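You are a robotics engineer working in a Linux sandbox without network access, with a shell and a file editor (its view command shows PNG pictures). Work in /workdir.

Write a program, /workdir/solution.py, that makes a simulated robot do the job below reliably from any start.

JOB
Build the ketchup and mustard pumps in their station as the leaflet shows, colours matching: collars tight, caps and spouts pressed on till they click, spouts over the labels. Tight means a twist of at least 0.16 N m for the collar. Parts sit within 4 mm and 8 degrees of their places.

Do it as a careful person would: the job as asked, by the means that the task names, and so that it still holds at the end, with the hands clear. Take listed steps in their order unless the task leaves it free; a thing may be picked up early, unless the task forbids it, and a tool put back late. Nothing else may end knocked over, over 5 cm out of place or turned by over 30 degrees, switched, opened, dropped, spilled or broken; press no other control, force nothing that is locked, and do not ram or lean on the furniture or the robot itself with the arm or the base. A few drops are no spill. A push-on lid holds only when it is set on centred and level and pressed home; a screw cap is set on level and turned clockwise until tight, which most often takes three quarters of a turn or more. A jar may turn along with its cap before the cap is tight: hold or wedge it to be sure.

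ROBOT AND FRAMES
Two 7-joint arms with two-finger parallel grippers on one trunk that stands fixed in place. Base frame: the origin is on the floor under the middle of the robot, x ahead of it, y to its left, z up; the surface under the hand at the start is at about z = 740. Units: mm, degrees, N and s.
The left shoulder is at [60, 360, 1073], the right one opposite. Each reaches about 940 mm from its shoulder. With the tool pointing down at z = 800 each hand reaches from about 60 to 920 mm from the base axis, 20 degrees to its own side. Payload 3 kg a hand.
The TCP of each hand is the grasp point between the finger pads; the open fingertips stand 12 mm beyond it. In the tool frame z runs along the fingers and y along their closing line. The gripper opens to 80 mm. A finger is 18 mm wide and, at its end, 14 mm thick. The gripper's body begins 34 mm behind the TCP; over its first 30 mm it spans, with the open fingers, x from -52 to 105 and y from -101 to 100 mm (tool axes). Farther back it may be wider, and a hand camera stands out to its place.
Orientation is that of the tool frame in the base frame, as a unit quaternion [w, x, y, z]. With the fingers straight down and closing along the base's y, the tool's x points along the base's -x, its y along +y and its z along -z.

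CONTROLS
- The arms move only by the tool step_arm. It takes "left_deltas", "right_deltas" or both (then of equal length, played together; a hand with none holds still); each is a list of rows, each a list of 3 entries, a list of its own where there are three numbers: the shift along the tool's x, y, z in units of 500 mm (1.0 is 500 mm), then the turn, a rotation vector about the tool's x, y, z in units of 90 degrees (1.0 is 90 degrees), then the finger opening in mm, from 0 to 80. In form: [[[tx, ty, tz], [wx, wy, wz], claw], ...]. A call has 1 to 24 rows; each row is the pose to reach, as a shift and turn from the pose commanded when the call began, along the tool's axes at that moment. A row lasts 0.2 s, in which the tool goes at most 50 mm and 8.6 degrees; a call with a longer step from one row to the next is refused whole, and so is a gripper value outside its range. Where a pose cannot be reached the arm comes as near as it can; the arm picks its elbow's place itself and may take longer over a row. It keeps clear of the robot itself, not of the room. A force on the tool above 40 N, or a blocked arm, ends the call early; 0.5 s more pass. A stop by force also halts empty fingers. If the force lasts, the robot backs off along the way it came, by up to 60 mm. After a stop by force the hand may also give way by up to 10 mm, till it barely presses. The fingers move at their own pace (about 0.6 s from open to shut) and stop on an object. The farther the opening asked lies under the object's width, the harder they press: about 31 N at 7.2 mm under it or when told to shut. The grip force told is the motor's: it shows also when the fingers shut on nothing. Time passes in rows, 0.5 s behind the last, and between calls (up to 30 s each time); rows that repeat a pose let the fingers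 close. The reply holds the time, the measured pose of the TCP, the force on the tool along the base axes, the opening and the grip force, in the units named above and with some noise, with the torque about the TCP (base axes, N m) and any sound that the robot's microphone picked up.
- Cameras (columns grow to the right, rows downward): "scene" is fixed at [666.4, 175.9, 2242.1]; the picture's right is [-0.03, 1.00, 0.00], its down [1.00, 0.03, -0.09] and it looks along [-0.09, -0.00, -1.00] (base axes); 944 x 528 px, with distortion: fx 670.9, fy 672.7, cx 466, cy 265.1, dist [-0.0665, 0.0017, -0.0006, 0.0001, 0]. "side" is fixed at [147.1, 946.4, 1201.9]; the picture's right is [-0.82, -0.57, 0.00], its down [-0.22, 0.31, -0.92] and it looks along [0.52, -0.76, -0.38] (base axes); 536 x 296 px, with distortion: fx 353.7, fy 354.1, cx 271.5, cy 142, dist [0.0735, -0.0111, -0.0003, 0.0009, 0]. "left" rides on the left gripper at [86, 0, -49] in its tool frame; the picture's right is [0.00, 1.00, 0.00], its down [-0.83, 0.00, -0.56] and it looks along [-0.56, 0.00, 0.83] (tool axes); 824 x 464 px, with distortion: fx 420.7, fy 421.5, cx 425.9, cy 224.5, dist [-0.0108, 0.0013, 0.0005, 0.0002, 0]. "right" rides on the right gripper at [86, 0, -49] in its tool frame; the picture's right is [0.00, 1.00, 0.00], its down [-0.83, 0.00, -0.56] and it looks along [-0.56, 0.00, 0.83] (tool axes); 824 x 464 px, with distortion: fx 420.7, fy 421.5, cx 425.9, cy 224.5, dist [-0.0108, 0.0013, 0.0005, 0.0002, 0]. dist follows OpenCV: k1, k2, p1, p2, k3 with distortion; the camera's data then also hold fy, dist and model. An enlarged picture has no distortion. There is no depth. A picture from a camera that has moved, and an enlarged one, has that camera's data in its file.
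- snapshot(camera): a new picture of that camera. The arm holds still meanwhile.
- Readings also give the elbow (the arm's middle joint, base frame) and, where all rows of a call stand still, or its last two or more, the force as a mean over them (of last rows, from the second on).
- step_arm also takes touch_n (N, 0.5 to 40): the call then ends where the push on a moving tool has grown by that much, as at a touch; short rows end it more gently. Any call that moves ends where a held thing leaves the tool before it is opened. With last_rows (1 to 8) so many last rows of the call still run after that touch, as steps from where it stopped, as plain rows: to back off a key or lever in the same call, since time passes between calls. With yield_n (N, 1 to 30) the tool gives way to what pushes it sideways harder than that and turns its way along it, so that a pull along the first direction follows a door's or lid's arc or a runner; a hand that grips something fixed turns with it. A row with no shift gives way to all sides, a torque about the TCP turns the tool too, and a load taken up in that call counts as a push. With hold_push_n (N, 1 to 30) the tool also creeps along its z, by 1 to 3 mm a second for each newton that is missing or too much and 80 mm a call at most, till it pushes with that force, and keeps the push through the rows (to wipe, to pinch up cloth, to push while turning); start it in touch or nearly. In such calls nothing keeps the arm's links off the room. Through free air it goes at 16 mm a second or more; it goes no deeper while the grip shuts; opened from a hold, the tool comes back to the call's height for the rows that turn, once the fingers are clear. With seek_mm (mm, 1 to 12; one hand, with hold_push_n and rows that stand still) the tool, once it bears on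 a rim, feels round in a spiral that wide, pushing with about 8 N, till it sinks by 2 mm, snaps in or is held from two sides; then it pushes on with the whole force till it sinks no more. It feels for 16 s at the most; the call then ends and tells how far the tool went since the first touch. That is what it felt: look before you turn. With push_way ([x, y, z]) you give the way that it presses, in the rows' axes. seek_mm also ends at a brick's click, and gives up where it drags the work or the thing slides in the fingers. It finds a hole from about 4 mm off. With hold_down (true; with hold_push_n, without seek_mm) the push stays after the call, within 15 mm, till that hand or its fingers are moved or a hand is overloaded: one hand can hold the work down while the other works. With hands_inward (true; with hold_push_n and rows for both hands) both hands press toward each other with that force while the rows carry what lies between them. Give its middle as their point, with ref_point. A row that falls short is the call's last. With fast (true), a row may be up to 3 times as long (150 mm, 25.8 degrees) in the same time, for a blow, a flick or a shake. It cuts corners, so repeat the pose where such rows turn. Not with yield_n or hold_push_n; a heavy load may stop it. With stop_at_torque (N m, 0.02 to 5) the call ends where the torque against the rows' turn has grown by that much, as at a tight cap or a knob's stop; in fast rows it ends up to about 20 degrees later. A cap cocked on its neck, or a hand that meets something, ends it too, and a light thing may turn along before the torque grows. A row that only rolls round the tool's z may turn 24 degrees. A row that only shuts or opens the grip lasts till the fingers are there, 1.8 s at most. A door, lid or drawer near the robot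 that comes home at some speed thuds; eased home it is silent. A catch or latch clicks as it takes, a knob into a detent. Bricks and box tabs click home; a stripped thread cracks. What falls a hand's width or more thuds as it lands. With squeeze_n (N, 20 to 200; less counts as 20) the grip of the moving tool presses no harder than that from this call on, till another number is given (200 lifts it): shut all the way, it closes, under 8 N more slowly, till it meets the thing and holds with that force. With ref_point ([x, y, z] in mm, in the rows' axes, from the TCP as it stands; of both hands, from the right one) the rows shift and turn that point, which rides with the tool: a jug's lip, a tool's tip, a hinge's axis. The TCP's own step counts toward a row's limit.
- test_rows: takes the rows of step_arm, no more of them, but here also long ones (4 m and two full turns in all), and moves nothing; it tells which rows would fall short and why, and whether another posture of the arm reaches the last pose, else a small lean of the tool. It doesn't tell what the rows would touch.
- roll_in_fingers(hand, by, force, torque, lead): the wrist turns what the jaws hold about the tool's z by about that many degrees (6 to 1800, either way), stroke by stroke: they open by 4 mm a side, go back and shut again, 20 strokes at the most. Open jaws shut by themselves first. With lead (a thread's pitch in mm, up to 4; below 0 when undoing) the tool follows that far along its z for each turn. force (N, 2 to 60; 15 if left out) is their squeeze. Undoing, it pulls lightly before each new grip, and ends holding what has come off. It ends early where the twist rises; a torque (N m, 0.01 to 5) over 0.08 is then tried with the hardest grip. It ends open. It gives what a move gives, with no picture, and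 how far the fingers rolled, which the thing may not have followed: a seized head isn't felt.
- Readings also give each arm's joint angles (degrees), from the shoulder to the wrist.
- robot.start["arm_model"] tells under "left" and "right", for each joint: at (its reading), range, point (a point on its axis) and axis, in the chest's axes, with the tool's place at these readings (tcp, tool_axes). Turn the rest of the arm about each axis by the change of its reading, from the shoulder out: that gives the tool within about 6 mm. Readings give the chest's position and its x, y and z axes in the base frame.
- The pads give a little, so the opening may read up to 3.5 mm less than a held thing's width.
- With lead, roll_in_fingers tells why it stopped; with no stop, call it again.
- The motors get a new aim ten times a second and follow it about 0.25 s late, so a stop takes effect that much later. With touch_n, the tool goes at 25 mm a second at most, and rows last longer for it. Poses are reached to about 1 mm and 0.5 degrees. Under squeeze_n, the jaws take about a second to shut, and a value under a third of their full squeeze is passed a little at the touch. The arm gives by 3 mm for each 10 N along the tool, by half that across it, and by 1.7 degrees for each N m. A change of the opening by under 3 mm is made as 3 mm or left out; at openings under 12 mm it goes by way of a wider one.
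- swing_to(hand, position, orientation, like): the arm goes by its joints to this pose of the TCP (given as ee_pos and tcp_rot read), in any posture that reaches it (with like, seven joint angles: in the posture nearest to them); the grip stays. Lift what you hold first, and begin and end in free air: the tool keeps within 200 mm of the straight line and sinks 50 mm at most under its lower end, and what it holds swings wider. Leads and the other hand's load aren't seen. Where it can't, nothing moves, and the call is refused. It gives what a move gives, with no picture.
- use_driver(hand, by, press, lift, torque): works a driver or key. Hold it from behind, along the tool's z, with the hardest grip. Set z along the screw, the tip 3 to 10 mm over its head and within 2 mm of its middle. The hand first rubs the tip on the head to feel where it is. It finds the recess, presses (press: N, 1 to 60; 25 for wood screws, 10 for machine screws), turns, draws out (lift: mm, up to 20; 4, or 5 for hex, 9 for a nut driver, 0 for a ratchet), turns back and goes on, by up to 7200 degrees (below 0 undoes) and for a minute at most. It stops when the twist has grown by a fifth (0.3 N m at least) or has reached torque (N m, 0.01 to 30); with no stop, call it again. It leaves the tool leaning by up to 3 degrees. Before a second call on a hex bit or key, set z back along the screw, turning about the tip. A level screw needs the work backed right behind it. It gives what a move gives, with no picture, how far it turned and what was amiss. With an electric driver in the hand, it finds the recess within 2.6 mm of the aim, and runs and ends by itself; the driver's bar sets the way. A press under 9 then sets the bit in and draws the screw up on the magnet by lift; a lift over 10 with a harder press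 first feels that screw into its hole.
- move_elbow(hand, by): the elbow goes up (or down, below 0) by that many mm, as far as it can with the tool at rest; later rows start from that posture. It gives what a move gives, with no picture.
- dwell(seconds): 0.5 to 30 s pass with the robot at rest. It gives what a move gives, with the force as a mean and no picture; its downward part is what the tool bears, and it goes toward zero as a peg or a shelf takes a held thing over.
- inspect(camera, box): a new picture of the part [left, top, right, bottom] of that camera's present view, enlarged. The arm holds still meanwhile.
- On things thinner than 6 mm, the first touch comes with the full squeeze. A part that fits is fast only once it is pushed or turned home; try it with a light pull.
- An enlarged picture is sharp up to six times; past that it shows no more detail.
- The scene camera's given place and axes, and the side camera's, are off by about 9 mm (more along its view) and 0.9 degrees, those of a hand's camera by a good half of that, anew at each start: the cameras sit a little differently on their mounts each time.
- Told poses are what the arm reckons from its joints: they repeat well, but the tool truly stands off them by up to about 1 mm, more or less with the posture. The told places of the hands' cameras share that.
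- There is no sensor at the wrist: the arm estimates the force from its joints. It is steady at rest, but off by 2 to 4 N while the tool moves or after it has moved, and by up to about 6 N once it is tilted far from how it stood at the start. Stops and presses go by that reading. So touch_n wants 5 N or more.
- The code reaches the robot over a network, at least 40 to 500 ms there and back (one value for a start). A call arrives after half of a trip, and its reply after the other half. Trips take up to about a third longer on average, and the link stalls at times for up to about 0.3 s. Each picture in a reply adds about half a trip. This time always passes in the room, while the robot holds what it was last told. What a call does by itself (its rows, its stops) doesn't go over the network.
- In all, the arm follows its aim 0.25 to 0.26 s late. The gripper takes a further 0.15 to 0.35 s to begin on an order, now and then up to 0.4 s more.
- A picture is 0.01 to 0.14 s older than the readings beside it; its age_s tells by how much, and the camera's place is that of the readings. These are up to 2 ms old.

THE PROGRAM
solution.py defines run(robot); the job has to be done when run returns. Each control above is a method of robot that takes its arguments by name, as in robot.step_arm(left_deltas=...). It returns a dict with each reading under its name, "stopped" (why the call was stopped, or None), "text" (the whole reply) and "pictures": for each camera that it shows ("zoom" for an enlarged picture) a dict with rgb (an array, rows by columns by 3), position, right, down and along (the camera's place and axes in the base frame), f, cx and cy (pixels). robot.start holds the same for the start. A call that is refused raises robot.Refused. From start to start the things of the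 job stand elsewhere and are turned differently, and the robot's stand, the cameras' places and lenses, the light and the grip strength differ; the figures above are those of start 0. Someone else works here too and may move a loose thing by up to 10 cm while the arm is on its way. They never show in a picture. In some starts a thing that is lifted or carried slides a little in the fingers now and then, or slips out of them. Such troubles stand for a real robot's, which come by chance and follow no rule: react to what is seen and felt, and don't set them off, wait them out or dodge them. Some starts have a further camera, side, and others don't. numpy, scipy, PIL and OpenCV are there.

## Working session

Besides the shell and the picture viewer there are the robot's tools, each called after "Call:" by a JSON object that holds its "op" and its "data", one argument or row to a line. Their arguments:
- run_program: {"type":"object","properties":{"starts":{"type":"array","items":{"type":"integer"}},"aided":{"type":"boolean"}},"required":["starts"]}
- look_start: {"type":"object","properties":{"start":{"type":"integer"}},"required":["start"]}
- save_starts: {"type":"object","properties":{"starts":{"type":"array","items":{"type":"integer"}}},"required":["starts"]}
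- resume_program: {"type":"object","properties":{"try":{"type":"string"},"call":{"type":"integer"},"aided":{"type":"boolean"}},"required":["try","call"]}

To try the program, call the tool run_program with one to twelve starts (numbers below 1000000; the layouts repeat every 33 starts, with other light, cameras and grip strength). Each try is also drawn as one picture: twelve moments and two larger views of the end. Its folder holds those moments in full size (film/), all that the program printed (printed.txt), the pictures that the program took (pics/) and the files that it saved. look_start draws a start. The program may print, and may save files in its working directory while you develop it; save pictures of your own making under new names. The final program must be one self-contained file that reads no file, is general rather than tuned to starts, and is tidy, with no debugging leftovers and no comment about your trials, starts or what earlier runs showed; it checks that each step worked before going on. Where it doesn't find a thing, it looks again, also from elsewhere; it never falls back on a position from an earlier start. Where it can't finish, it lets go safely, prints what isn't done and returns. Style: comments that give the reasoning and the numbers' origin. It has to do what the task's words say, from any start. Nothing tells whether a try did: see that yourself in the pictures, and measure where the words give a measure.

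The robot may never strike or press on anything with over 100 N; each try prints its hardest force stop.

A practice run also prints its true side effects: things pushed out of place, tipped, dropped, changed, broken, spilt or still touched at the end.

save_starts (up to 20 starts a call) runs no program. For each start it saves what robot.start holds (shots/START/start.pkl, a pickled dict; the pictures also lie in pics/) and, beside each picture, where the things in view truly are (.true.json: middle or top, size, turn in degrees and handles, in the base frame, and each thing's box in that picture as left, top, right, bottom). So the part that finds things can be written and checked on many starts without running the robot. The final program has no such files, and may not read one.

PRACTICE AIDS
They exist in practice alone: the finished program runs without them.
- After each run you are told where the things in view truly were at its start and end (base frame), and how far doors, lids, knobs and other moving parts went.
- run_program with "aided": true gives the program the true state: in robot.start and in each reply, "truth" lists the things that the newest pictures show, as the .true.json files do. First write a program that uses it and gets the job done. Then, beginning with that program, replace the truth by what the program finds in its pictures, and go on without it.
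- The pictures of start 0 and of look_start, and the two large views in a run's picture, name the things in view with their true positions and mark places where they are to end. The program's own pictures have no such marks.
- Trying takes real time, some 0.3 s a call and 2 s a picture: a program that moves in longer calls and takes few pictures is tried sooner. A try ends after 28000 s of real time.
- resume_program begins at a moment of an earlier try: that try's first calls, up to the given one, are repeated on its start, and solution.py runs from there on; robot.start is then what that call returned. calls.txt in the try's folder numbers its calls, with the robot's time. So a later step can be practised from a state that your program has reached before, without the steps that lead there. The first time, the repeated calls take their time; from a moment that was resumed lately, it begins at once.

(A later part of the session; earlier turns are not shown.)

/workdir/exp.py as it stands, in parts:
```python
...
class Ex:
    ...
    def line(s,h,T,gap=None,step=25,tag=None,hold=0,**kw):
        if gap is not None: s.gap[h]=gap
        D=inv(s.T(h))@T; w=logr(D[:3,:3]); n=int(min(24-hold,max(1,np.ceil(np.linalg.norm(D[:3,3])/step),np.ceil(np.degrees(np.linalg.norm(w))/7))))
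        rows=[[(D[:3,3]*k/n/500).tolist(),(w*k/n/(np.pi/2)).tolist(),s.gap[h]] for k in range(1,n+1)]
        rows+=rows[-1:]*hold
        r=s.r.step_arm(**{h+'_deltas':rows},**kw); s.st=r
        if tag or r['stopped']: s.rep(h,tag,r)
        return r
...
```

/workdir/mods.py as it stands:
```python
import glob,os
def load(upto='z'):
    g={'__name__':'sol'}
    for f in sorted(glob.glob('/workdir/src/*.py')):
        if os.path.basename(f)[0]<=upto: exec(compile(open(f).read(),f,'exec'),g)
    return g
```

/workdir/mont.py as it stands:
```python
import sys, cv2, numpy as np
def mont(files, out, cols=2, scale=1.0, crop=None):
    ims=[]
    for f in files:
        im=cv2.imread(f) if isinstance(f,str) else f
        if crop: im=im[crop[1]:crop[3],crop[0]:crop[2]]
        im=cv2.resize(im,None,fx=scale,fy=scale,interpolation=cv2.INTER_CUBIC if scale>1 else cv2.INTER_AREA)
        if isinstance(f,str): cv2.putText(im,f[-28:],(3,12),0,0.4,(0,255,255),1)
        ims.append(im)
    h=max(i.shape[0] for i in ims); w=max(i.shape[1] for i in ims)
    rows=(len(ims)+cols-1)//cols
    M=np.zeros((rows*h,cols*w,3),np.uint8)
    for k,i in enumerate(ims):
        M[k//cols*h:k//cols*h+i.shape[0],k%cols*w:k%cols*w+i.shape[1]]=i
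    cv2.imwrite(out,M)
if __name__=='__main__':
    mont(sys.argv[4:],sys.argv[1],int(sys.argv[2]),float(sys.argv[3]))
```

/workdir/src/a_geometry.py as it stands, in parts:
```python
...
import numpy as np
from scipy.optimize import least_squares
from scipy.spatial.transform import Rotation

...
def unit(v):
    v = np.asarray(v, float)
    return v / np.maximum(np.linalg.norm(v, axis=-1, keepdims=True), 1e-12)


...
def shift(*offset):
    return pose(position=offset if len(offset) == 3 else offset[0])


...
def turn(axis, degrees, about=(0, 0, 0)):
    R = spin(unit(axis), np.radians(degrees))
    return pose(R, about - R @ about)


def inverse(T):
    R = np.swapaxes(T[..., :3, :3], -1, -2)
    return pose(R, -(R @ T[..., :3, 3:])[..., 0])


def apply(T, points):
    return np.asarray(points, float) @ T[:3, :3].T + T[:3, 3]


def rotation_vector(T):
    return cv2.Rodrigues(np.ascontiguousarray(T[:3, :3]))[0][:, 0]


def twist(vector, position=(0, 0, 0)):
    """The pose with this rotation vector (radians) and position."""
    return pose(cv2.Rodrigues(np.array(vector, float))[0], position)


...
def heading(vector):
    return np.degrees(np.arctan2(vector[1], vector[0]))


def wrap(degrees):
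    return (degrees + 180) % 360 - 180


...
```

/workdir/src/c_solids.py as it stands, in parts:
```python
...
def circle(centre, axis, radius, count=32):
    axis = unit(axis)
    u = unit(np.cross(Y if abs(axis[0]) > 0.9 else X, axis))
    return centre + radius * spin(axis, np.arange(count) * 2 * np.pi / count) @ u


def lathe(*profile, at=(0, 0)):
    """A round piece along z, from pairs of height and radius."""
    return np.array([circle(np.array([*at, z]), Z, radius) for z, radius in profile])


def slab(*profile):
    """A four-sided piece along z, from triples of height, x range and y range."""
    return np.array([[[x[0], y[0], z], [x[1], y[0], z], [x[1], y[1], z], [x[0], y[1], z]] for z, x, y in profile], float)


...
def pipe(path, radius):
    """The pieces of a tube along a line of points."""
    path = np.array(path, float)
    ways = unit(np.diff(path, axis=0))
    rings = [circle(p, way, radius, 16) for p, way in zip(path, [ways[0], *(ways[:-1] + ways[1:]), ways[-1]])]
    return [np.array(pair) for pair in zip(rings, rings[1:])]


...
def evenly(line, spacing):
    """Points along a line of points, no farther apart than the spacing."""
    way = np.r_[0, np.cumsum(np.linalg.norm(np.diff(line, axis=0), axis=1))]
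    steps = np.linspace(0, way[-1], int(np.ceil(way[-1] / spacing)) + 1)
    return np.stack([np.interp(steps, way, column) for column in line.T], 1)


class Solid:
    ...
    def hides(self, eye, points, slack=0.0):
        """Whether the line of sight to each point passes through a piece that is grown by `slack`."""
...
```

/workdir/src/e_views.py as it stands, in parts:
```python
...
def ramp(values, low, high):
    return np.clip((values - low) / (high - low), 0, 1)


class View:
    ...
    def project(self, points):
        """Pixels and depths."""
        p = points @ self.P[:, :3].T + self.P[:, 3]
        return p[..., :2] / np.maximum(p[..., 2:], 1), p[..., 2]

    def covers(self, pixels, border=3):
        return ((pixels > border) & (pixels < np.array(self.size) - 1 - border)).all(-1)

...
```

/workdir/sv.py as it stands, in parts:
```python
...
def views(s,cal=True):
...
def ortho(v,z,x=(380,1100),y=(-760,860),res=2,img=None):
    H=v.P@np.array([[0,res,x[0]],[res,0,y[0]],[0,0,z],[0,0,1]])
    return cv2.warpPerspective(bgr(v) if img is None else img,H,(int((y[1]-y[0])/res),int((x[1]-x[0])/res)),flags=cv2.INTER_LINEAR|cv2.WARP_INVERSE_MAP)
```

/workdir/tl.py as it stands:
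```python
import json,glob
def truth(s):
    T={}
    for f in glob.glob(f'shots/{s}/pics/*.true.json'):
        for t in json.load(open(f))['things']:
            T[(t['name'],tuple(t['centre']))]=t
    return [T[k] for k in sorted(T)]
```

View /workdir/tmp/m.png

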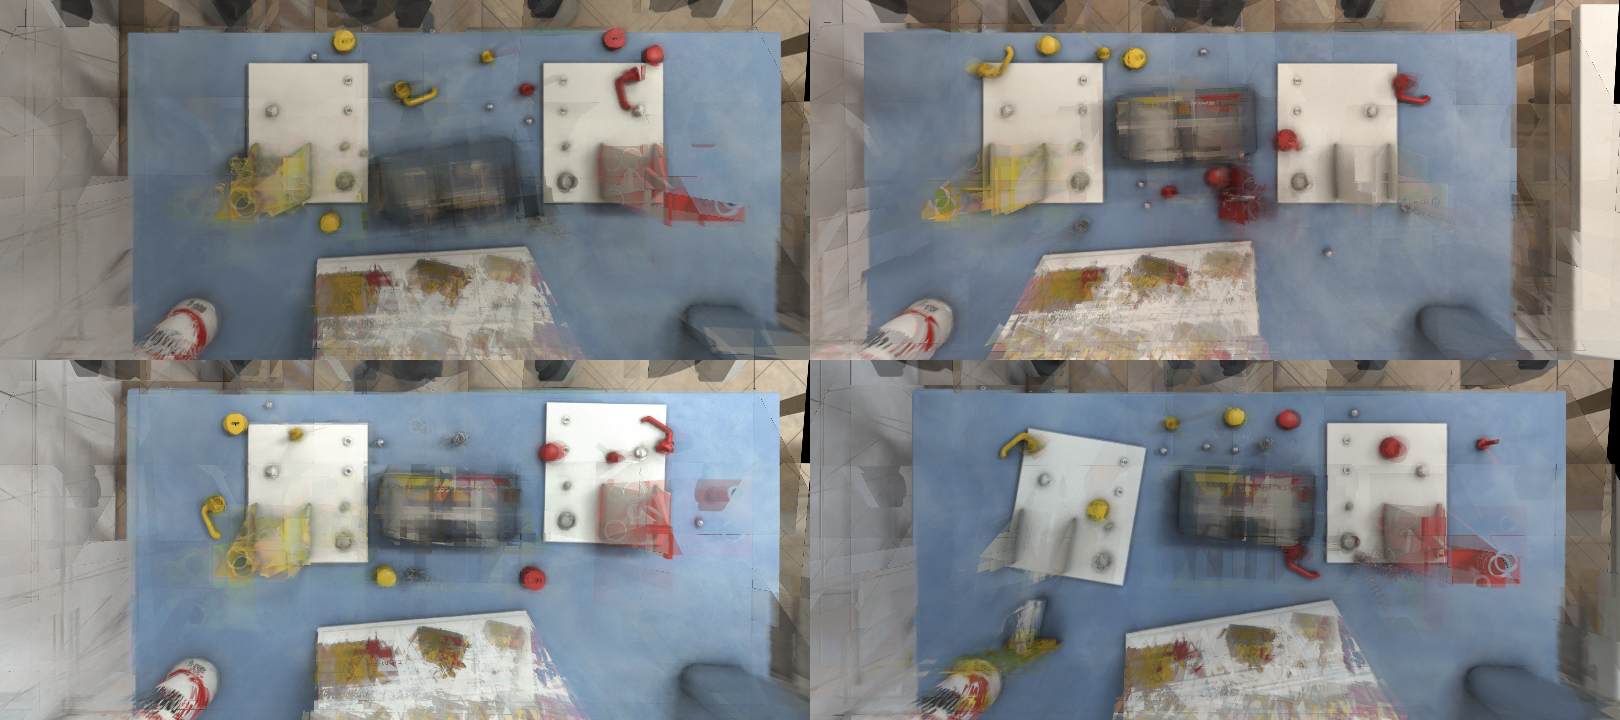

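```bash
cd /workdir; cat > t1.py <<'E'
from sv import *
ims=[]
V=views(4)
for z in(748,752,758,766,772,837):
    O=np.array([ortho(v,z,(490,800),(160,440),0.5) for v in V[:12]]).astype(np.float32); O[(O==0).all(-1)]=np.nan
    im=np.nan_to_num(np.nanmedian(O,0)).astype(np.uint8)
    for x in range(500,800,20): cv2.putText(im,str(x),(0,(x-490)*2+4),0,0.35,(0,0,0)); cv2.line(im,(24,(x-490)*2),(32,(x-490)*2),(0,0,0))
    for y in range(180,440,20): cv2.putText(im,str(y),((y-160)*2-10,10),0,0.35,(0,0,0)); cv2.line(im,((y-160)*2,12),((y-160)*2,20),(0,0,0))
    cv2.putText(im,str(z),(300,100),0,0.7,(255,0,0)); ims.append(im)
mont(ims,'tmp/m.png',3,1)
E
python t1.py 2>/dev/null
```

```text
(no output)
```

View /workdir/tmp/m.png

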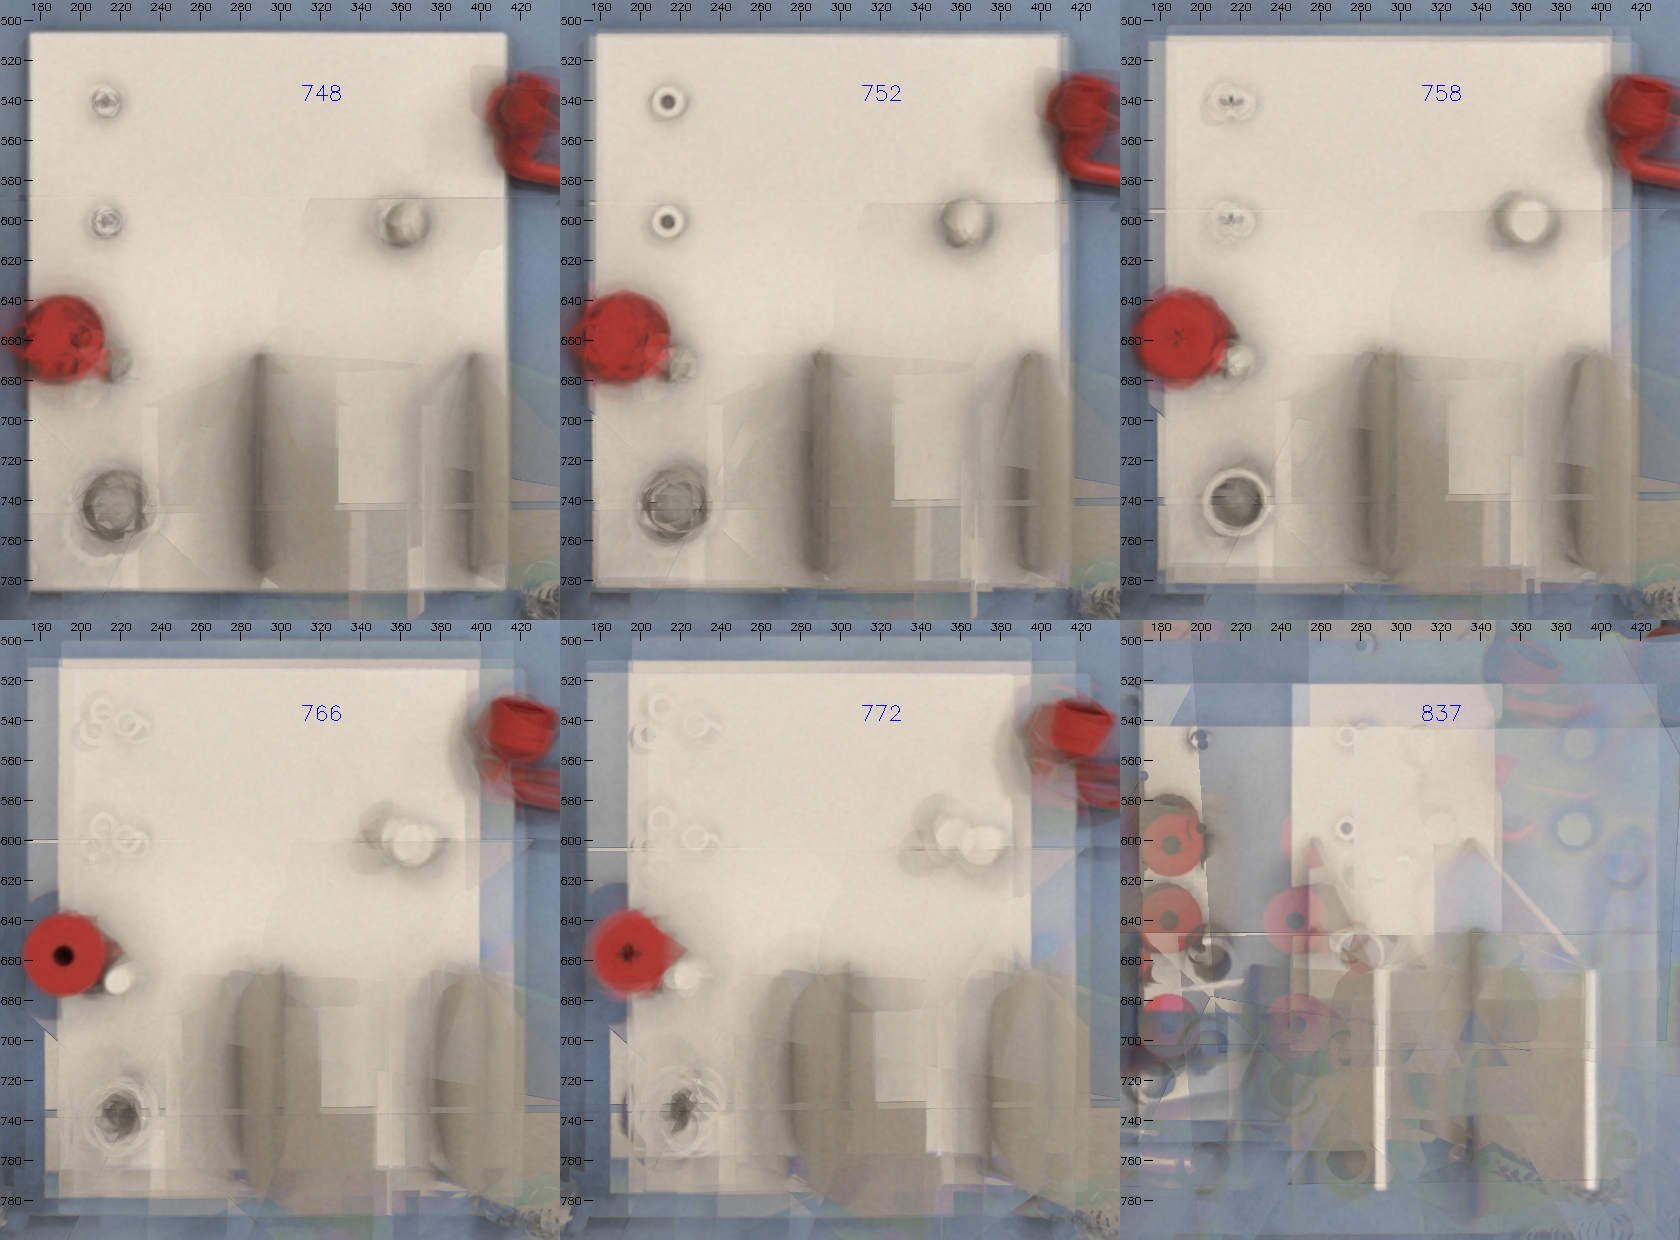

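```bash
cd /workdir
cat > t1.py <<'E'
from sv import *
import glob
ims=[]
for s in range(33):
    H=np.zeros((180,128))
    for h in('left','right'):
        im=cv2.GaussianBlur(cv2.imread(f'shots/{s}/pics/000_{h}.png'),(0,0),1); hsv=cv2.cvtColor(im,cv2.COLOR_BGR2HSV).reshape(-1,3); hsv=hsv[hsv[:,2]>45]
        np.add.at(H,((hsv[:,0].astype(int)+30)%180,hsv[:,1]//2),1)
    im=cv2.applyColorMap(np.clip(np.log1p(H)*30,0,255).astype(np.uint8),cv2.COLORMAP_INFERNO)
    for y in(30,45,60,135): im[y,::4]=(0,255,0)
    for x in(32,64,96): im[::4,x]=(0,255,0)
    ims.append(im[:160])
mont(ims,'tmp/m.png',11,1.1)
E
python t1.py
```

```text
(no output)
```

View /workdir/tmp/m.png

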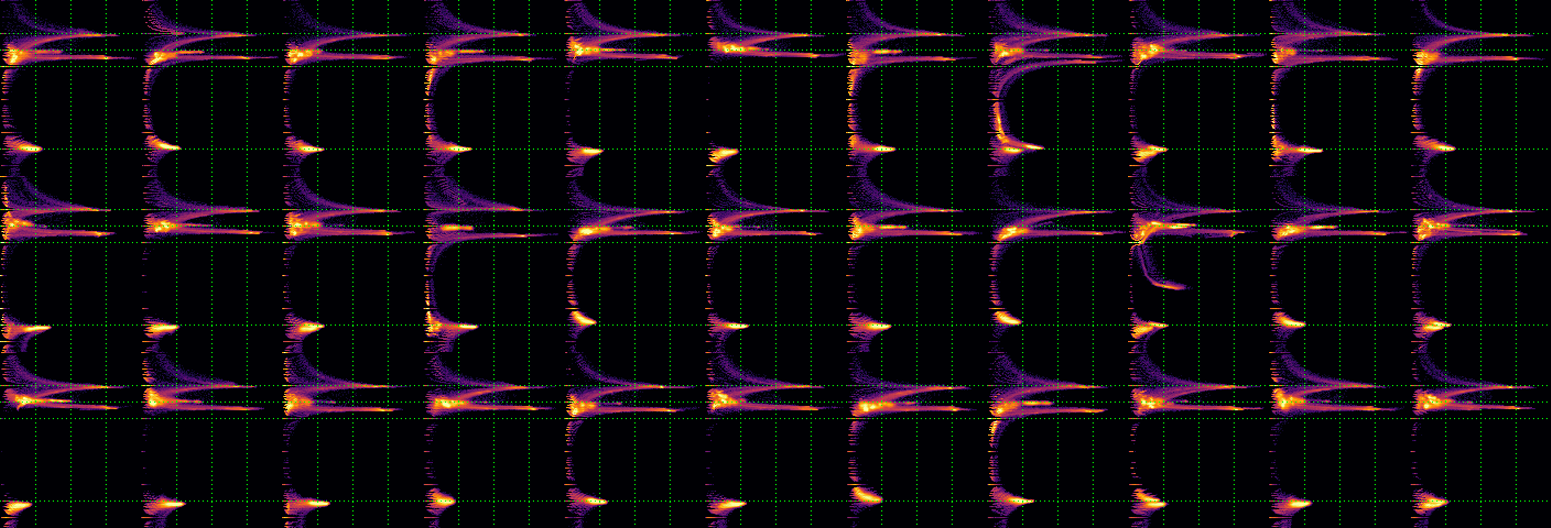

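```bash
cd /workdir; cat > src/d_shapes.py <<'E'
# ----------------------------------------------------------------------------------------------
# The things of the job, as measured in enlarged pictures. A part's z is up when it is built in.
# ----------------------------------------------------------------------------------------------

TABLE = 740
COLOURS = ("red", "yellow")

# The station's origin is the middle of its top; the labels are on its -y side.
STATION_TOP = TABLE + 95
WELLS = {"red": -66, "yellow": 66}
STATION = Solid(box((-132, 132), (-62, -50), (-95, 0)), box((-132, 132), (50, 62), (-95, 0)),
                *(box(x, (-50, 50), (-95, 0)) for x in ((-132, -116), (-16, 16), (116, 132))))

# The left rack, from the middle of its plate's top; the right one is its mirror image.
RACK_TOP = TABLE + 8
RACK_PLATE = box((-140, 140), (-120, 120), (-8, 0))
RACK_FITTINGS = [box((19, 131), (y - 2.5, y + 2.5), (0, 89)) for y in (-3.5, 101.5)] + [
    lathe((0, radius), (height, radius), at=at) for at, radius, height in
    (((-105, -80), 8.5, 4), ((-45, -80), 8.5, 4), ((25, -75.5), 6.5, 16), ((95, -75.5), 17, 10), ((-45, 69.5), 11, 12))]

# A pump body's origin is the middle of its plate's top. Both necks end 18 mm above it.
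BARREL, OUTLET, NECK = shift(0, 17, 0), shift(0, -33, 0), 18


class Kind:
    """A kind of part: the solid that shows its shade, its bare steel, and the round places to grip it by
    (place of the axis, width, lowest and highest z)."""

    def __init__(self, name, shown, grips, steel=Solid()):
        self.name, self.shown, self.steel, self.solid, self.grips = name, shown, steel, shown + steel, grips


def rod(radius, low, high, at=(0, 0)):
    return lathe((low, radius), (high, radius), at=at)


BODY = Kind("body", Solid(box((-56, 56), (-56, 56), (-4, 0)), slab((-11, (-47, 47), (-47, 47)), (-4, (-49.5, 49.5), (-49.5, 49.5)))),
            [((0, 17), 31, 0, 18), ((0, 17), 30, -85, -11)],
            Solid(rod(15.5, 0, NECK, (0, 17)), rod(11.5, 0, NECK, (0, -33)), rod(15, -85, -11, (0, 17)), rod(5, -70, -11, (0, -33))))
BALL = Kind("ball", Solid(lathe(*((7 * np.sin(a), 7 * np.cos(a)) for a in np.radians(np.arange(-80, 81, 20))))), [((0, 0), 14, 0, 0)])
SPRING = Kind("spring", Solid(rod(10.75, -35, 35)), [((0, 0), 21.5, -33, 33)])
PLUNGER = Kind("plunger", Solid(rod(11.75, 0, 13.5), rod(5, 13.5, 75)), [((0, 0), 10, 14, 74), ((0, 0), 23.5, 1, 13)])
COLLAR = Kind("collar", Solid(rod(21, 0, 18)), [((0, 0), 42, 0, 18)])
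CAP = Kind("cap", Solid(lathe((0, 18), (18.5, 18), (20.3, 13), (21.5, 7), (22, 1))), [((0, 0), 36, 0, 18)])
SPOUT = Kind("spout", Solid(lathe((0, 15), (19.5, 15), (25.5, 8.5)),
                            *pipe([(0, 0, 25), (0, 0, 38), (0, -2.5, 43), (0, -8, 45.3), (0, -53, 43.3), (0, -58.5, 40), (0, -62.4, 31)], 5)),
             [((0, 0), 30, 0, 19.5)])
E
cat >> src/e_views.py <<'E'

    def shade(self, name):
        """How surely each pixel shows red, yellow, the blue of the table, an edge, or the glints of steel (1 to 255)."""
        if name not in self.shades:
            rgb = cv2.GaussianBlur(self.rgb.astype(np.float32), (0, 0), 0.8)
            r, g, b = cv2.split(rgb)
            # Ratios hold in any light; the 12 grey levels quiet the grain in dark places.
            bright = np.maximum(np.maximum(r, g), b) + 12
            if name == "red":
                sure = ramp((r - np.maximum(g, b)) / bright, 0.22, 0.52)
            elif name == "yellow":
                sure = ramp((np.minimum(r, g) - b) / bright, 0.2, 0.44) * ramp((r - b) / bright, 0.3, 0.55)
            elif name == "blue":
                sure = ramp((b - r) / bright, 0.0, 0.2)
            elif name == "edge":
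                slope = np.hypot(cv2.Sobel(g, -1, 1, 0), cv2.Sobel(g, -1, 0, 1)) / 8
                sure = ramp(slope / (cv2.blur(g, (7, 7)) + 30), 0.012, 0.05)
            self.shades[name] = (1 + 254 * sure).astype(np.uint8)
        return self.shades[name]


def lookup(image, pixels):
    return cv2.remap(image, pixels.astype(np.float32), None, cv2.INTER_LINEAR, borderMode=cv2.BORDER_REPLICATE).astype(np.float32)


class Grid:
    """Cells in a box over the table."""

    def __init__(self, low, high, cell):
        self.low, self.cell = np.array(low, float), cell
        self.shape = tuple(((np.array(high) - low) // cell).astype(int) + 1)

    def places(self, cells):
        return self.low[:np.shape(cells)[-1]] + self.cell * np.asarray(cells)

    def cells(self, places):
        return np.round((places - self.low[:np.shape(places)[-1]]) / self.cell).astype(np.int32)

    def layer(self, view, image, z, known):
        """The image as thrown on the level z; 0 where the view doesn't reach or something known is in the way."""
        H = view.P @ [[0, self.cell, self.low[0]], [self.cell, 0, self.low[1]], [0, 0, z], [0, 0, 1]]
        layer = cv2.warpPerspective(image, H, self.shape[1::-1], flags=cv2.INTER_NEAREST | cv2.WARP_INVERSE_MAP)
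        layer[H[2, 0] * np.arange(self.shape[1]) + H[2, 1] * np.arange(self.shape[0])[:, None] < -H[2, 2]] = 0
        for piece in (view.hands + known).pieces:
            corners = piece.reshape(-1, 3) - view.eye
            level = z - view.eye[2]
            if corners[:, 2].max() > level + 1:
                shadow = view.eye[:2] + corners[:, :2] * level / np.clip(corners[:, 2:], level, -5)
                cv2.fillConvexPoly(layer, cv2.convexHull(self.cells(shadow)[:, ::-1].copy()), (0, 0, 0, 0))
        return layer

    def vote(self, views, shades, known=Solid()):
        """For each shade and cell its mean (0 to 1) over the views that see the cell, and their number."""
        total, count = np.zeros((len(shades), *self.shape), np.uint16), np.zeros(self.shape, np.uint8)
        for view in views:
            image = np.dstack([view.shade(name) for name in shades])
            for k in range(self.shape[2]):
                layer = np.atleast_3d(self.layer(view, image, self.low[2] + k * self.cell, known))
                total[..., k] += layer.transpose(2, 0, 1)
                count[..., k] += layer[..., 0] > 0
        return total / (np.float32(255) * np.maximum(count, 1)), count
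E
cat > t1.py <<'E'
from sv import *
ims=[]
for s in(4,9):
    V=views(s); t=time.time()
    g=Grid((380,-800,748),(1200,900,748),2); (b,e),n=g.vote(V,['blue','edge']); g2=Grid((380,-800,835),(1200,900,835),2); (e2,),n2=g2.vote(V,['edge'])
    print(time.time()-t)
    ims+=[cv2.cvtColor((255*i[...,0]).astype(np.uint8),cv2.COLOR_GRAY2BGR) for i in(b,e,e2,n/12.01/2)]
mont(ims,'tmp/m.png',2,0.9)
E
python t1.py
```

```text
0.42374587059020996
0.3548288345336914
```

View /workdir/tmp/m.png

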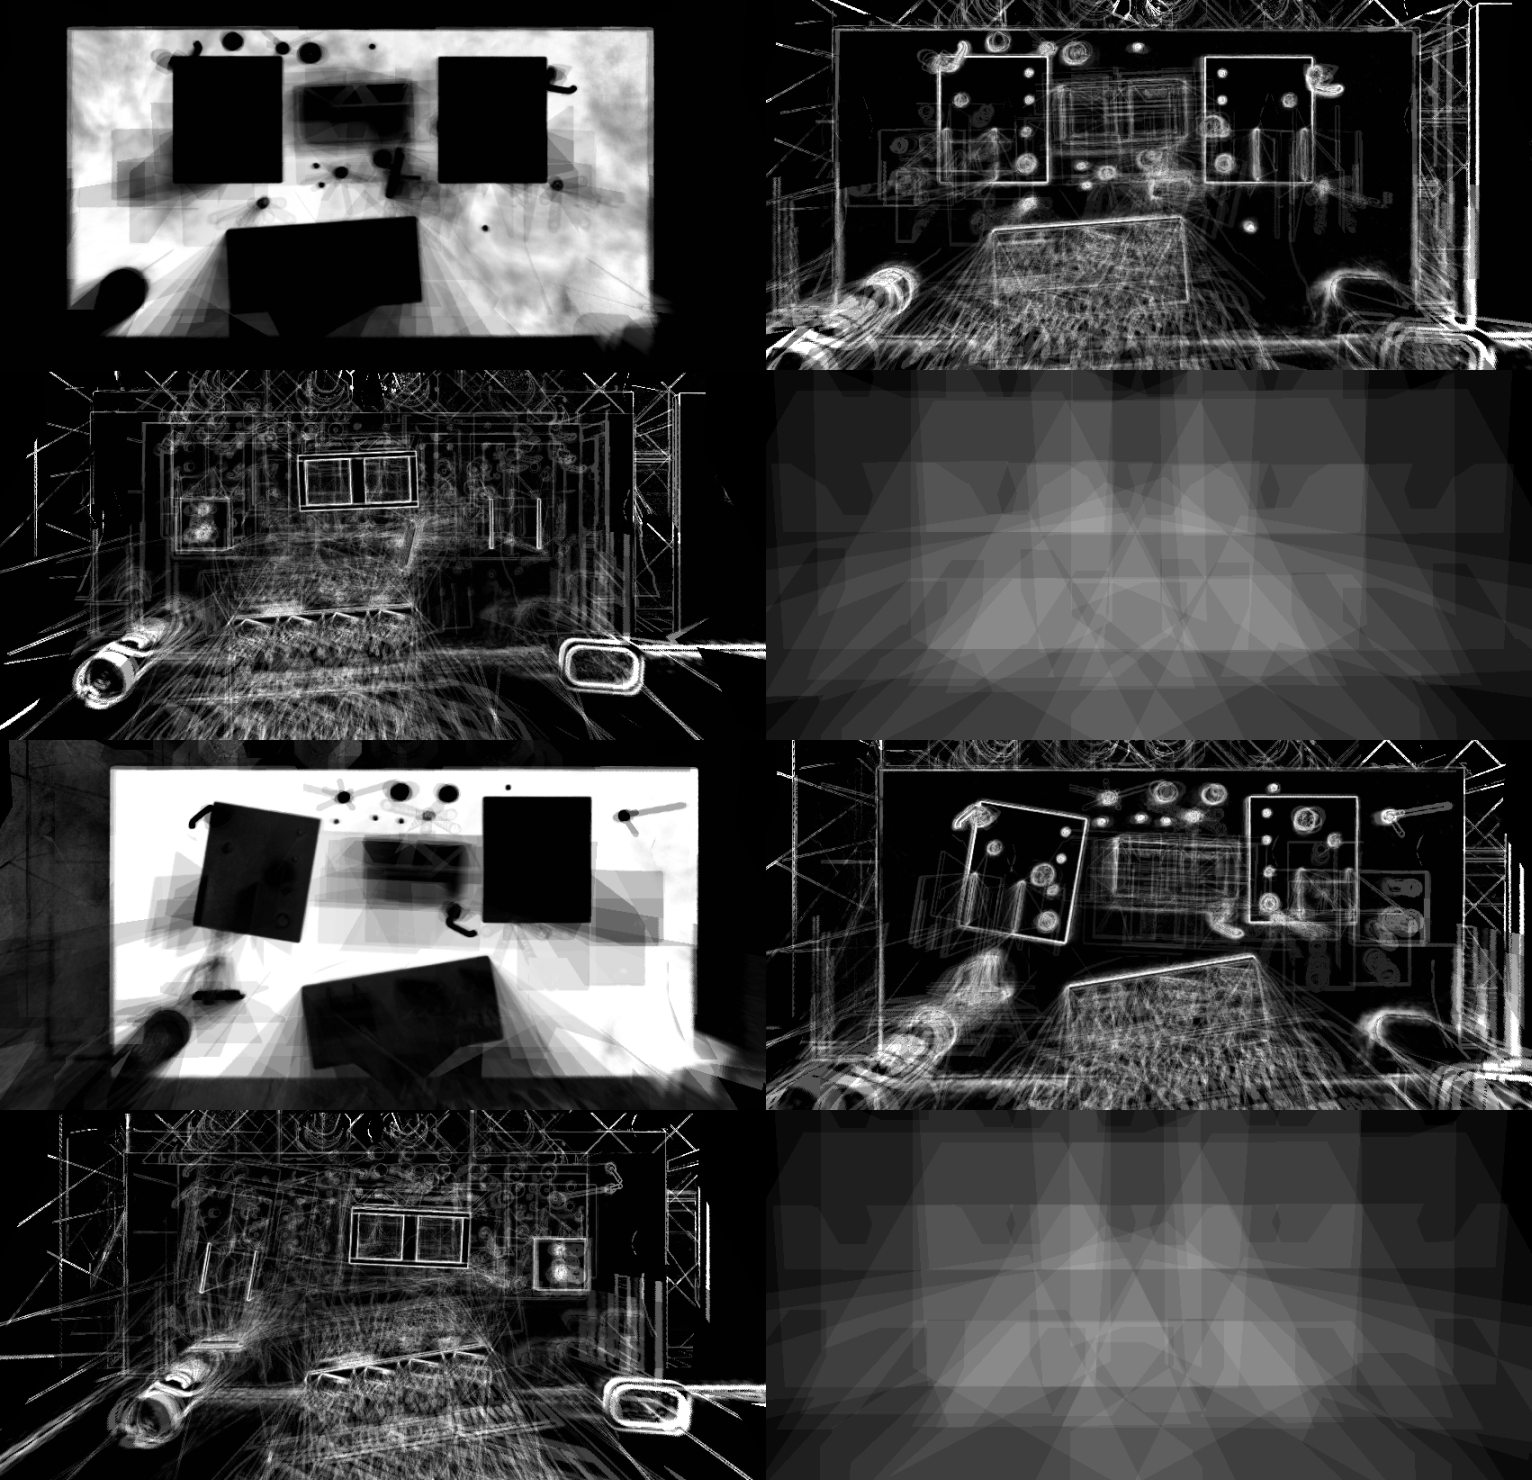

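```bash
cd /workdir; python -c "
from mont import mont
import cv2
ims=[cv2.imread(f'shots/{s}/pics/000_scene.png')[150:528,40:800].copy() for s in range(11,33)]
for s,im in zip(range(11,33),ims): cv2.putText(im,str(s),(5,30),0,1,(0,255,255),2)
mont(ims,'tmp/m.png',4,0.55)"; python -c "
import tl,collections
c=collections.Counter()
for s in range(33):
    for t in tl.truth(s): c[t['name']]+=1
print(c)"
```

```text
Counter({'valve ball': 130, 'collar': 66, 'plunger': 66, 'plunger cap': 66, 'pump body': 66, 'spring': 66, 'spout': 35, 'sauce station': 33})
```

View /workdir/tmp/m.png

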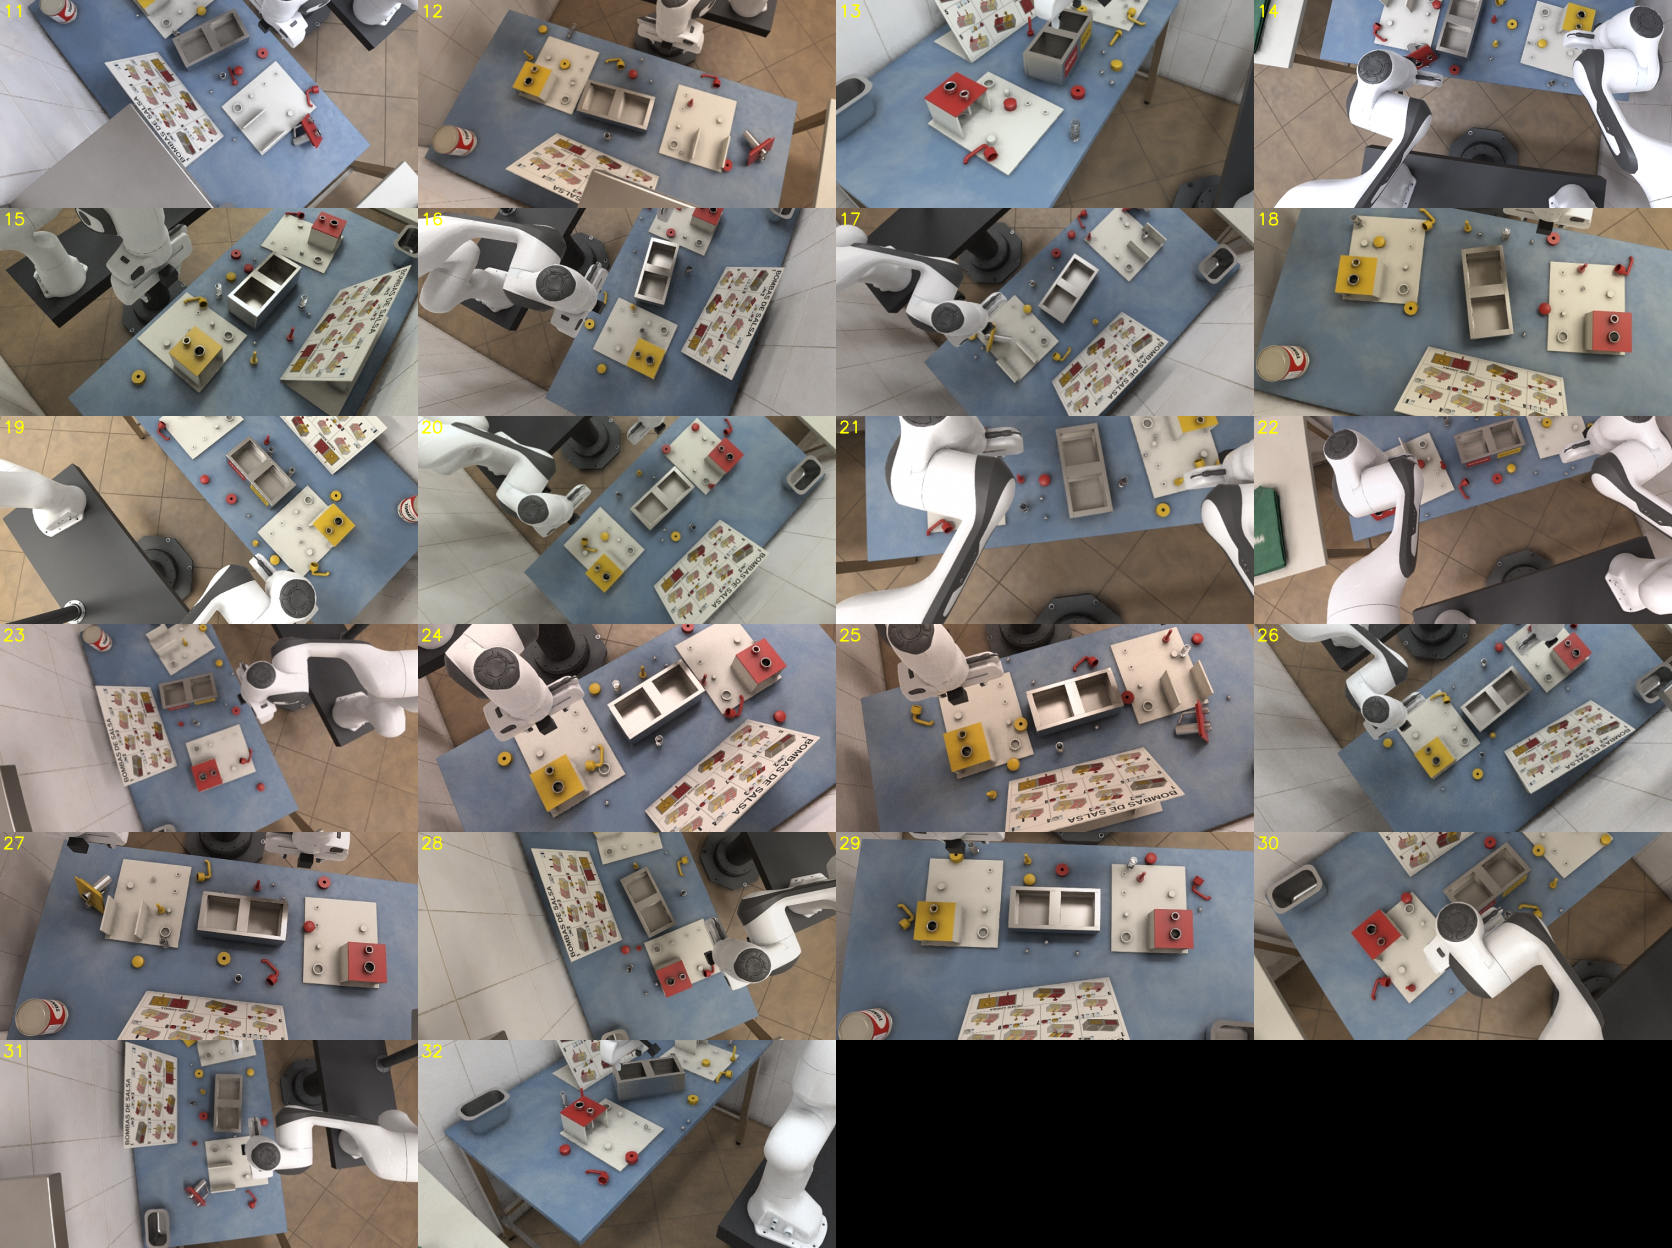

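```bash
cd /workdir; cat > src/f_fitting.py <<'E'
# ----------------------------------------------------------------------------------------------
# Fitting a shape to pictures: its outline is drawn onto the border of its shade.
# ----------------------------------------------------------------------------------------------


def outline(view, solid, spacing):
    """Points on the solid's silhouette, and the outward directions there in the picture."""
    points, outward, owners, hulls = [], [], [], []
    for k, piece in enumerate(solid.pieces):
        corners = piece.reshape(-1, 3)
        pixels = view.project(corners)[0]
        ring = cv2.convexHull(pixels.astype(np.float32), returnPoints=False)[:, 0]
        corners, pixels = corners[np.r_[ring, ring[0]]], pixels[np.r_[ring, ring[0]]]
        normals = unit(np.diff(pixels, axis=0)[:, ::-1] * [1, -1])
        way = np.r_[0, np.cumsum(np.linalg.norm(np.diff(corners, axis=0), axis=1))]
        steps = np.arange(spacing / 2, way[-1], spacing)
        points.append(np.stack([np.interp(steps, way, column) for column in corners.T], 1))
        outward.append(normals[np.searchsorted(way, steps) - 1])
        owners += [k] * len(steps)
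        hulls.append((normals, np.sum(normals * pixels[:-1], 1)))
    points, outward = np.vstack(points), np.vstack(outward)
    pixels, depths = view.project(points)
    beside = pixels + outward * (view.K[0, 0] / np.maximum(depths, 1))[:, None]
    covered = [((beside @ normals.T - offsets).max(1) < 0) & (np.array(owners) != k) for k, (normals, offsets) in enumerate(hulls)]
    keep = ~np.any(covered, 0) & view.covers(pixels) & (depths > 20)
    return points[keep], outward[keep]


def borders(view, shade, points, outward, reach):
    """For each point the border of the shade within `reach` mm: a plane through the eye, and how clear it is."""
    pixels, depths = view.project(points)
    per_mm = view.K[0, 0] / depths[:, None]
    step = np.maximum(reach * per_mm / 10, 0.5)
    offsets = np.arange(-13, 14)
    line = lookup(view.shade(shade), pixels[:, None] + (offsets * step)[..., None] * outward[:, None]) / 255
    # A border is a fall of the shade over six steps; of two borders the nearer one counts for more.
    fall = line[:, :-6] - line[:, 6:]
    best = np.argmax(fall * np.exp(-(offsets[3:-3] * step / per_mm / reach) ** 2), 1)[:, None]
    drops = np.take_along_axis(np.maximum(-np.diff(line), 0), best + np.arange(6), 1) + 1e-6
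    found = offsets[0] + best + 0.5 + (drops @ np.arange(6) / drops.sum(1))[:, None]
    planes = np.c_[outward, -np.sum(outward * (pixels + found * step * outward), 1)] @ view.P
    return planes / np.linalg.norm(planes[:, :3], axis=1, keepdims=True), ramp(np.take_along_axis(fall, best, 1)[:, 0], 0.15, 0.5)


def leeway(shifts, turns, frame=np.eye(4)):
    """How far a pose may be off, in mm along and degrees about the frame's axes, as weights."""
    weights = np.zeros((6, 6))
    weights[:3, :3] = frame[:3, :3].T / np.broadcast_to(shifts, 3)[:, None]
    weights[3:, 3:] = frame[:3, :3].T / np.radians(np.broadcast_to(turns, 3))[:, None]
    return weights


def fit(kind, shade, T, views, weights, reaches=(8, 5, 3, 2), known=Solid()):
    """The pose near T that suits the views best, and the share of its outline that the views confirm."""
    first, share = T, 0.0
    spacing = np.ptp(np.r_[kind.shown.low, kind.shown.high], axis=0).max() / 20
    views = [view for view in views if view.covers(view.project(apply(T, kind.middle))[0], -0.2 * view.size[1])]
    for reach in reaches:
        shown, steel, sights = kind.shown.at(T), kind.steel.at(T), []
        for view in views:
            points, outward = outline(view, shown, spacing)
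            if len(points):
                clear = ~(view.hands.hides(view.eye, points, 1.5) | known.hides(view.eye, points, -0.5) | steel.hides(view.eye, points, 1))
                if clear.sum() > 3:
                    sights.append((view, apply(inverse(T), points[clear]), outward[clear]))
        if not sights:
            return first, 0.0
        own = np.vstack([points for _, points, _ in sights])
        for _ in range(2):
            planes, clarity = map(np.concatenate, zip(*(borders(view, shade, apply(T, points), outward, reach) for view, points, outward in sights)))
            for _ in range(3):
                points, centre = apply(T, own), apply(T, kind.middle)
                errors = np.sum(planes[:, :3] * points, 1) + planes[:, 3]
                # Neighbouring points err alike, so each is trusted to 1 mm only; strays count less and less.
                trust = np.sqrt(clarity) / (1 + (errors / (0.4 * reach)) ** 2)
                A = np.c_[planes[:, :3], np.cross(points - centre, planes[:, :3])] * trust[:, None]
                gone = np.r_[centre - apply(first, kind.middle), rotation_vector(T @ inverse(first))]
                change = -np.linalg.solve(A.T @ A + weights.T @ weights, A.T @ (trust * errors) + weights.T @ weights @ gone)
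                T = shift(centre + change[:3]) @ twist(change[3:]) @ shift(-centre) @ T
        share = np.sum(clarity * ramp(-np.abs(errors), -1.8, -0.8)) / (len(errors) + 10)
    return T, share
E
cat > src/g_finding.py <<'E'
# ----------------------------------------------------------------------------------------------
# Finding things without a guess.
# ----------------------------------------------------------------------------------------------


def match_drawing(layer, grid, points, signs, yaws):
    """The place and yaw at which the layer is brightest under the drawing's points of sign +1 and darkest
    under those of sign -1, and that contrast."""
    weights = signs / np.where(signs > 0, np.sum(signs > 0), np.sum(signs < 0))
    half = int(np.linalg.norm(points, axis=1).max() / grid.cell) + 1
    soft = np.pad(cv2.GaussianBlur(layer, (0, 0), 4 / grid.cell), half)
    trials = []
    for yaw in yaws:
        stencil = np.zeros((2 * half + 1,) * 2, np.float32)
        np.add.at(stencil, tuple(np.round(points @ turn(Z, yaw)[:2, :2].T / grid.cell).astype(int).T + half), weights)
        _, value, _, cell = cv2.minMaxLoc(cv2.matchTemplate(soft, stencil, cv2.TM_CCORR))
        trials.append((value, *grid.places(cell[::-1]), yaw))

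    def contrast(guess):
        cells = (points @ turn(Z, guess[2])[:2, :2].T + guess[:2] - grid.low[:2]) / grid.cell
        return map_coordinates(layer, cells.T, order=1) @ weights

    guess = np.array(max(trials)[1:])
    best = minimize(lambda g: -contrast(g), guess, method="Nelder-Mead",
                    options=dict(initial_simplex=guess + np.vstack([np.zeros(3), np.diag([3, 3, 1.5])]), xatol=0.02))
    return shift(*best.x[:2], grid.low[2]) @ turn(Z, best.x[2]), -best.fun


def frames(*rectangles):
    """Points round rectangles that are given by x and y range, sign last; and each point's sign."""
    lines = [evenly(box(x, y, (0, 0))[0, [0, 1, 2, 3, 0], :2], 3) for x, y, _ in rectangles]
    return np.vstack(lines), np.repeat([r[2] for r in rectangles], [len(line) for line in lines])


def level(views, shade, low, high, z, cell=2, known=Solid()):
    """One level of votes, and its grid. Cells that one view alone sees count for half."""
    grid = Grid((*low[:2], z), (*high[:2], z), cell)
    votes, count = grid.vote(views, [shade], known)
    return (votes[0] * np.minimum(count / 2, 1))[..., 0].astype(np.float32), grid
E
python - <<'E'
import re
p='/workdir/src/a_geometry.py'; s=open(p).read()
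s=s.replace("from scipy.optimize import least_squares\n","from scipy.ndimage import gaussian_filter, map_coordinates\nfrom scipy.optimize import least_squares, minimize\n"); open(p,'w').write(s)
p='/workdir/src/d_shapes.py'; s=open(p).read()
s=s.replace("shown + steel, grips\n","shown + steel, grips\n        self.middle = (shown.low[0] + shown.high[0]) / 2\n"); open(p,'w').write(s)
E
cat > t1.py <<'E'
from sv import *
LO,HI=(380,-800),(1200,900)
for s in range(11):
    V=views(s); t=time.time()
    e,g=level(V,'edge',LO,HI,835)
    T,c=match_drawing(e,g,*frames(((-132,132),(-62,62),1),((-116,-16),(-50,50),1),((16,116),(-50,50),1),((-126,126),(-56,56),-1),((-7,7),(-50,50),-1),((-140,140),(-70,70),-1)),range(0,180,3))
    tr=[x for x in tl.truth(s) if x['name']=='sauce station'][0]
    print(s,'station',T[:2,3]-tr['centre'][:2],'%.1f c %.2f'%(wrap(2*(heading(T[:,0])-tr['yaw']))/2,c),end=' | ')
    b,g=level(V,'blue',LO,HI,748); b=1-b; R=[]
    for lo,hi in(((380,50),(1000,800)),((380,-700),(1000,0))):
        b,g=level(V,'blue',lo,hi,748)
        T,c=match_drawing(1-b,g,*frames(((-138,138),(-118,118),1),((-143,143),(-123,123),-1)),range(-45,45,3)); print(T[:2,3],'%.1f c %.2f'%(heading(T[:,0]),c),end=' ')
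    b,g=level(V,'blue',(750,-500),(1200,500),740)
    T,c=match_drawing(1-b,g,*frames(((-92,92),(-207,207),1),((-98,98),(-213,213),-1)),range(-45,45,3)); print('leaf',T[:2,3],'%.1f c %.2f'%(heading(T[:,0]),c),'t %.1f'%(time.time()-t))
    if s in(4,9):
        ims=[]
        for z in(740,800,900,1000,1020):
            e,g=level(V,'edge' if z>740 else 'blue',(750,-400),(1200,450),z); im=cv2.cvtColor((e*255).astype(np.uint8),cv2.COLOR_GRAY2BGR)
            for x in range(-95,100,38):
                for y in(-210,210): cv2.circle(im,tuple(map(int,g.cells(apply(T,[x,y,0])[:2])[::-1])),1,(0,0,255),-1)
            ims.append(im)
        mont(ims,f'tmp/m{s}.png',3,1.2)
mont(['tmp/m4.png','tmp/m9.png'],'tmp/m.png',1)
E
python t1.py
```

```text
0 station [-0.5  0.9] 0.4 c 0.71 | [858.5 173. ] 0.0 c 0.48 [ 519.1 -580.5] -0.5 c 0.51 leaf [1107.3 -292.7] 0.2 c 0.47 t 1.1
1 station [-0.2 -0.7] 0.4 c 0.63 | [519.6 679.4] 0.2 c 0.51 [ 521.5 -580.3] 0.6 c 0.50 leaf [1106.  -292.7] -0.2 c 0.50 t 1.0
2 station [-1.3 -0.9] -0.5 c 0.57 | [520.3 678.8] -0.1 c 0.50 [ 518. -582.] 0.0 c 0.51 leaf [1107.9 -287. ] 0.0 c 0.46 t 1.1
3 station [ 0.3 -0.7] -0.1 c 0.66 | [519.4 681.8] -0.1 c 0.50 [ 520. -581.] -0.1 c 0.51 leaf [1107.8 -287.1] 0.1 c 0.44 t 1.0
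4 station [-0.2 -0.7] 0.2 c 0.66 | [518.8 678.1] 0.1 c 0.50 [ 519.3 -579.8] 0.1 c 0.50 leaf [1106.7 -293. ] 0.0 c 0.47 t 1.0
5 station [-0.9 -0. ] -0.6 c 0.63 | [518. 682.] 0.0 c 0.51 [ 519.8 -121.8] 0.1 c 0.48 leaf [1107.3 -289.7] 0.2 c 0.47 t 1.0
6 station [-0.3 -0.3] -0.1 c 0.61 | [858.5 172.9] 0.0 c 0.40 [ 518.2 -581.6] -0.0 c 0.51 leaf [1107.9 -293. ] -0.0 c 0.44 t 1.0
7 station [ 0.3 -0.6] -0.3 c 0.64 | [518.1 680. ] 0.0 c 0.50 [ 518.  -581.7] -0.0 c 0.42 leaf [1107.  -291.4] -0.3 c 0.36 t 1.0
8 station [-0.   0.3] 0.1 c 0.70 | [518.4 170.8] 0.2 c 0.44 [ 519.7 -578.1] -0.3 c 0.51 leaf [1108. -293.] -0.0 c 0.44 t 1.1
9 station [-0.2 -1.8] 0.4 c 0.64 | [518.1 682. ] -0.0 c 0.51 [ 518.  -580.2] 0.0 c 0.47 leaf [1106.  -289.8] 0.1 c 0.43 t 1.0
10 station [-0.8 -0.3] 0.3 c 0.73 | [518. 682.] 0.0 c 0.50 [ 518.3 -581.9] -0.0 c 0.51 leaf [1107.2 -289.8] 0.2 c 0.49 t 1.0
```

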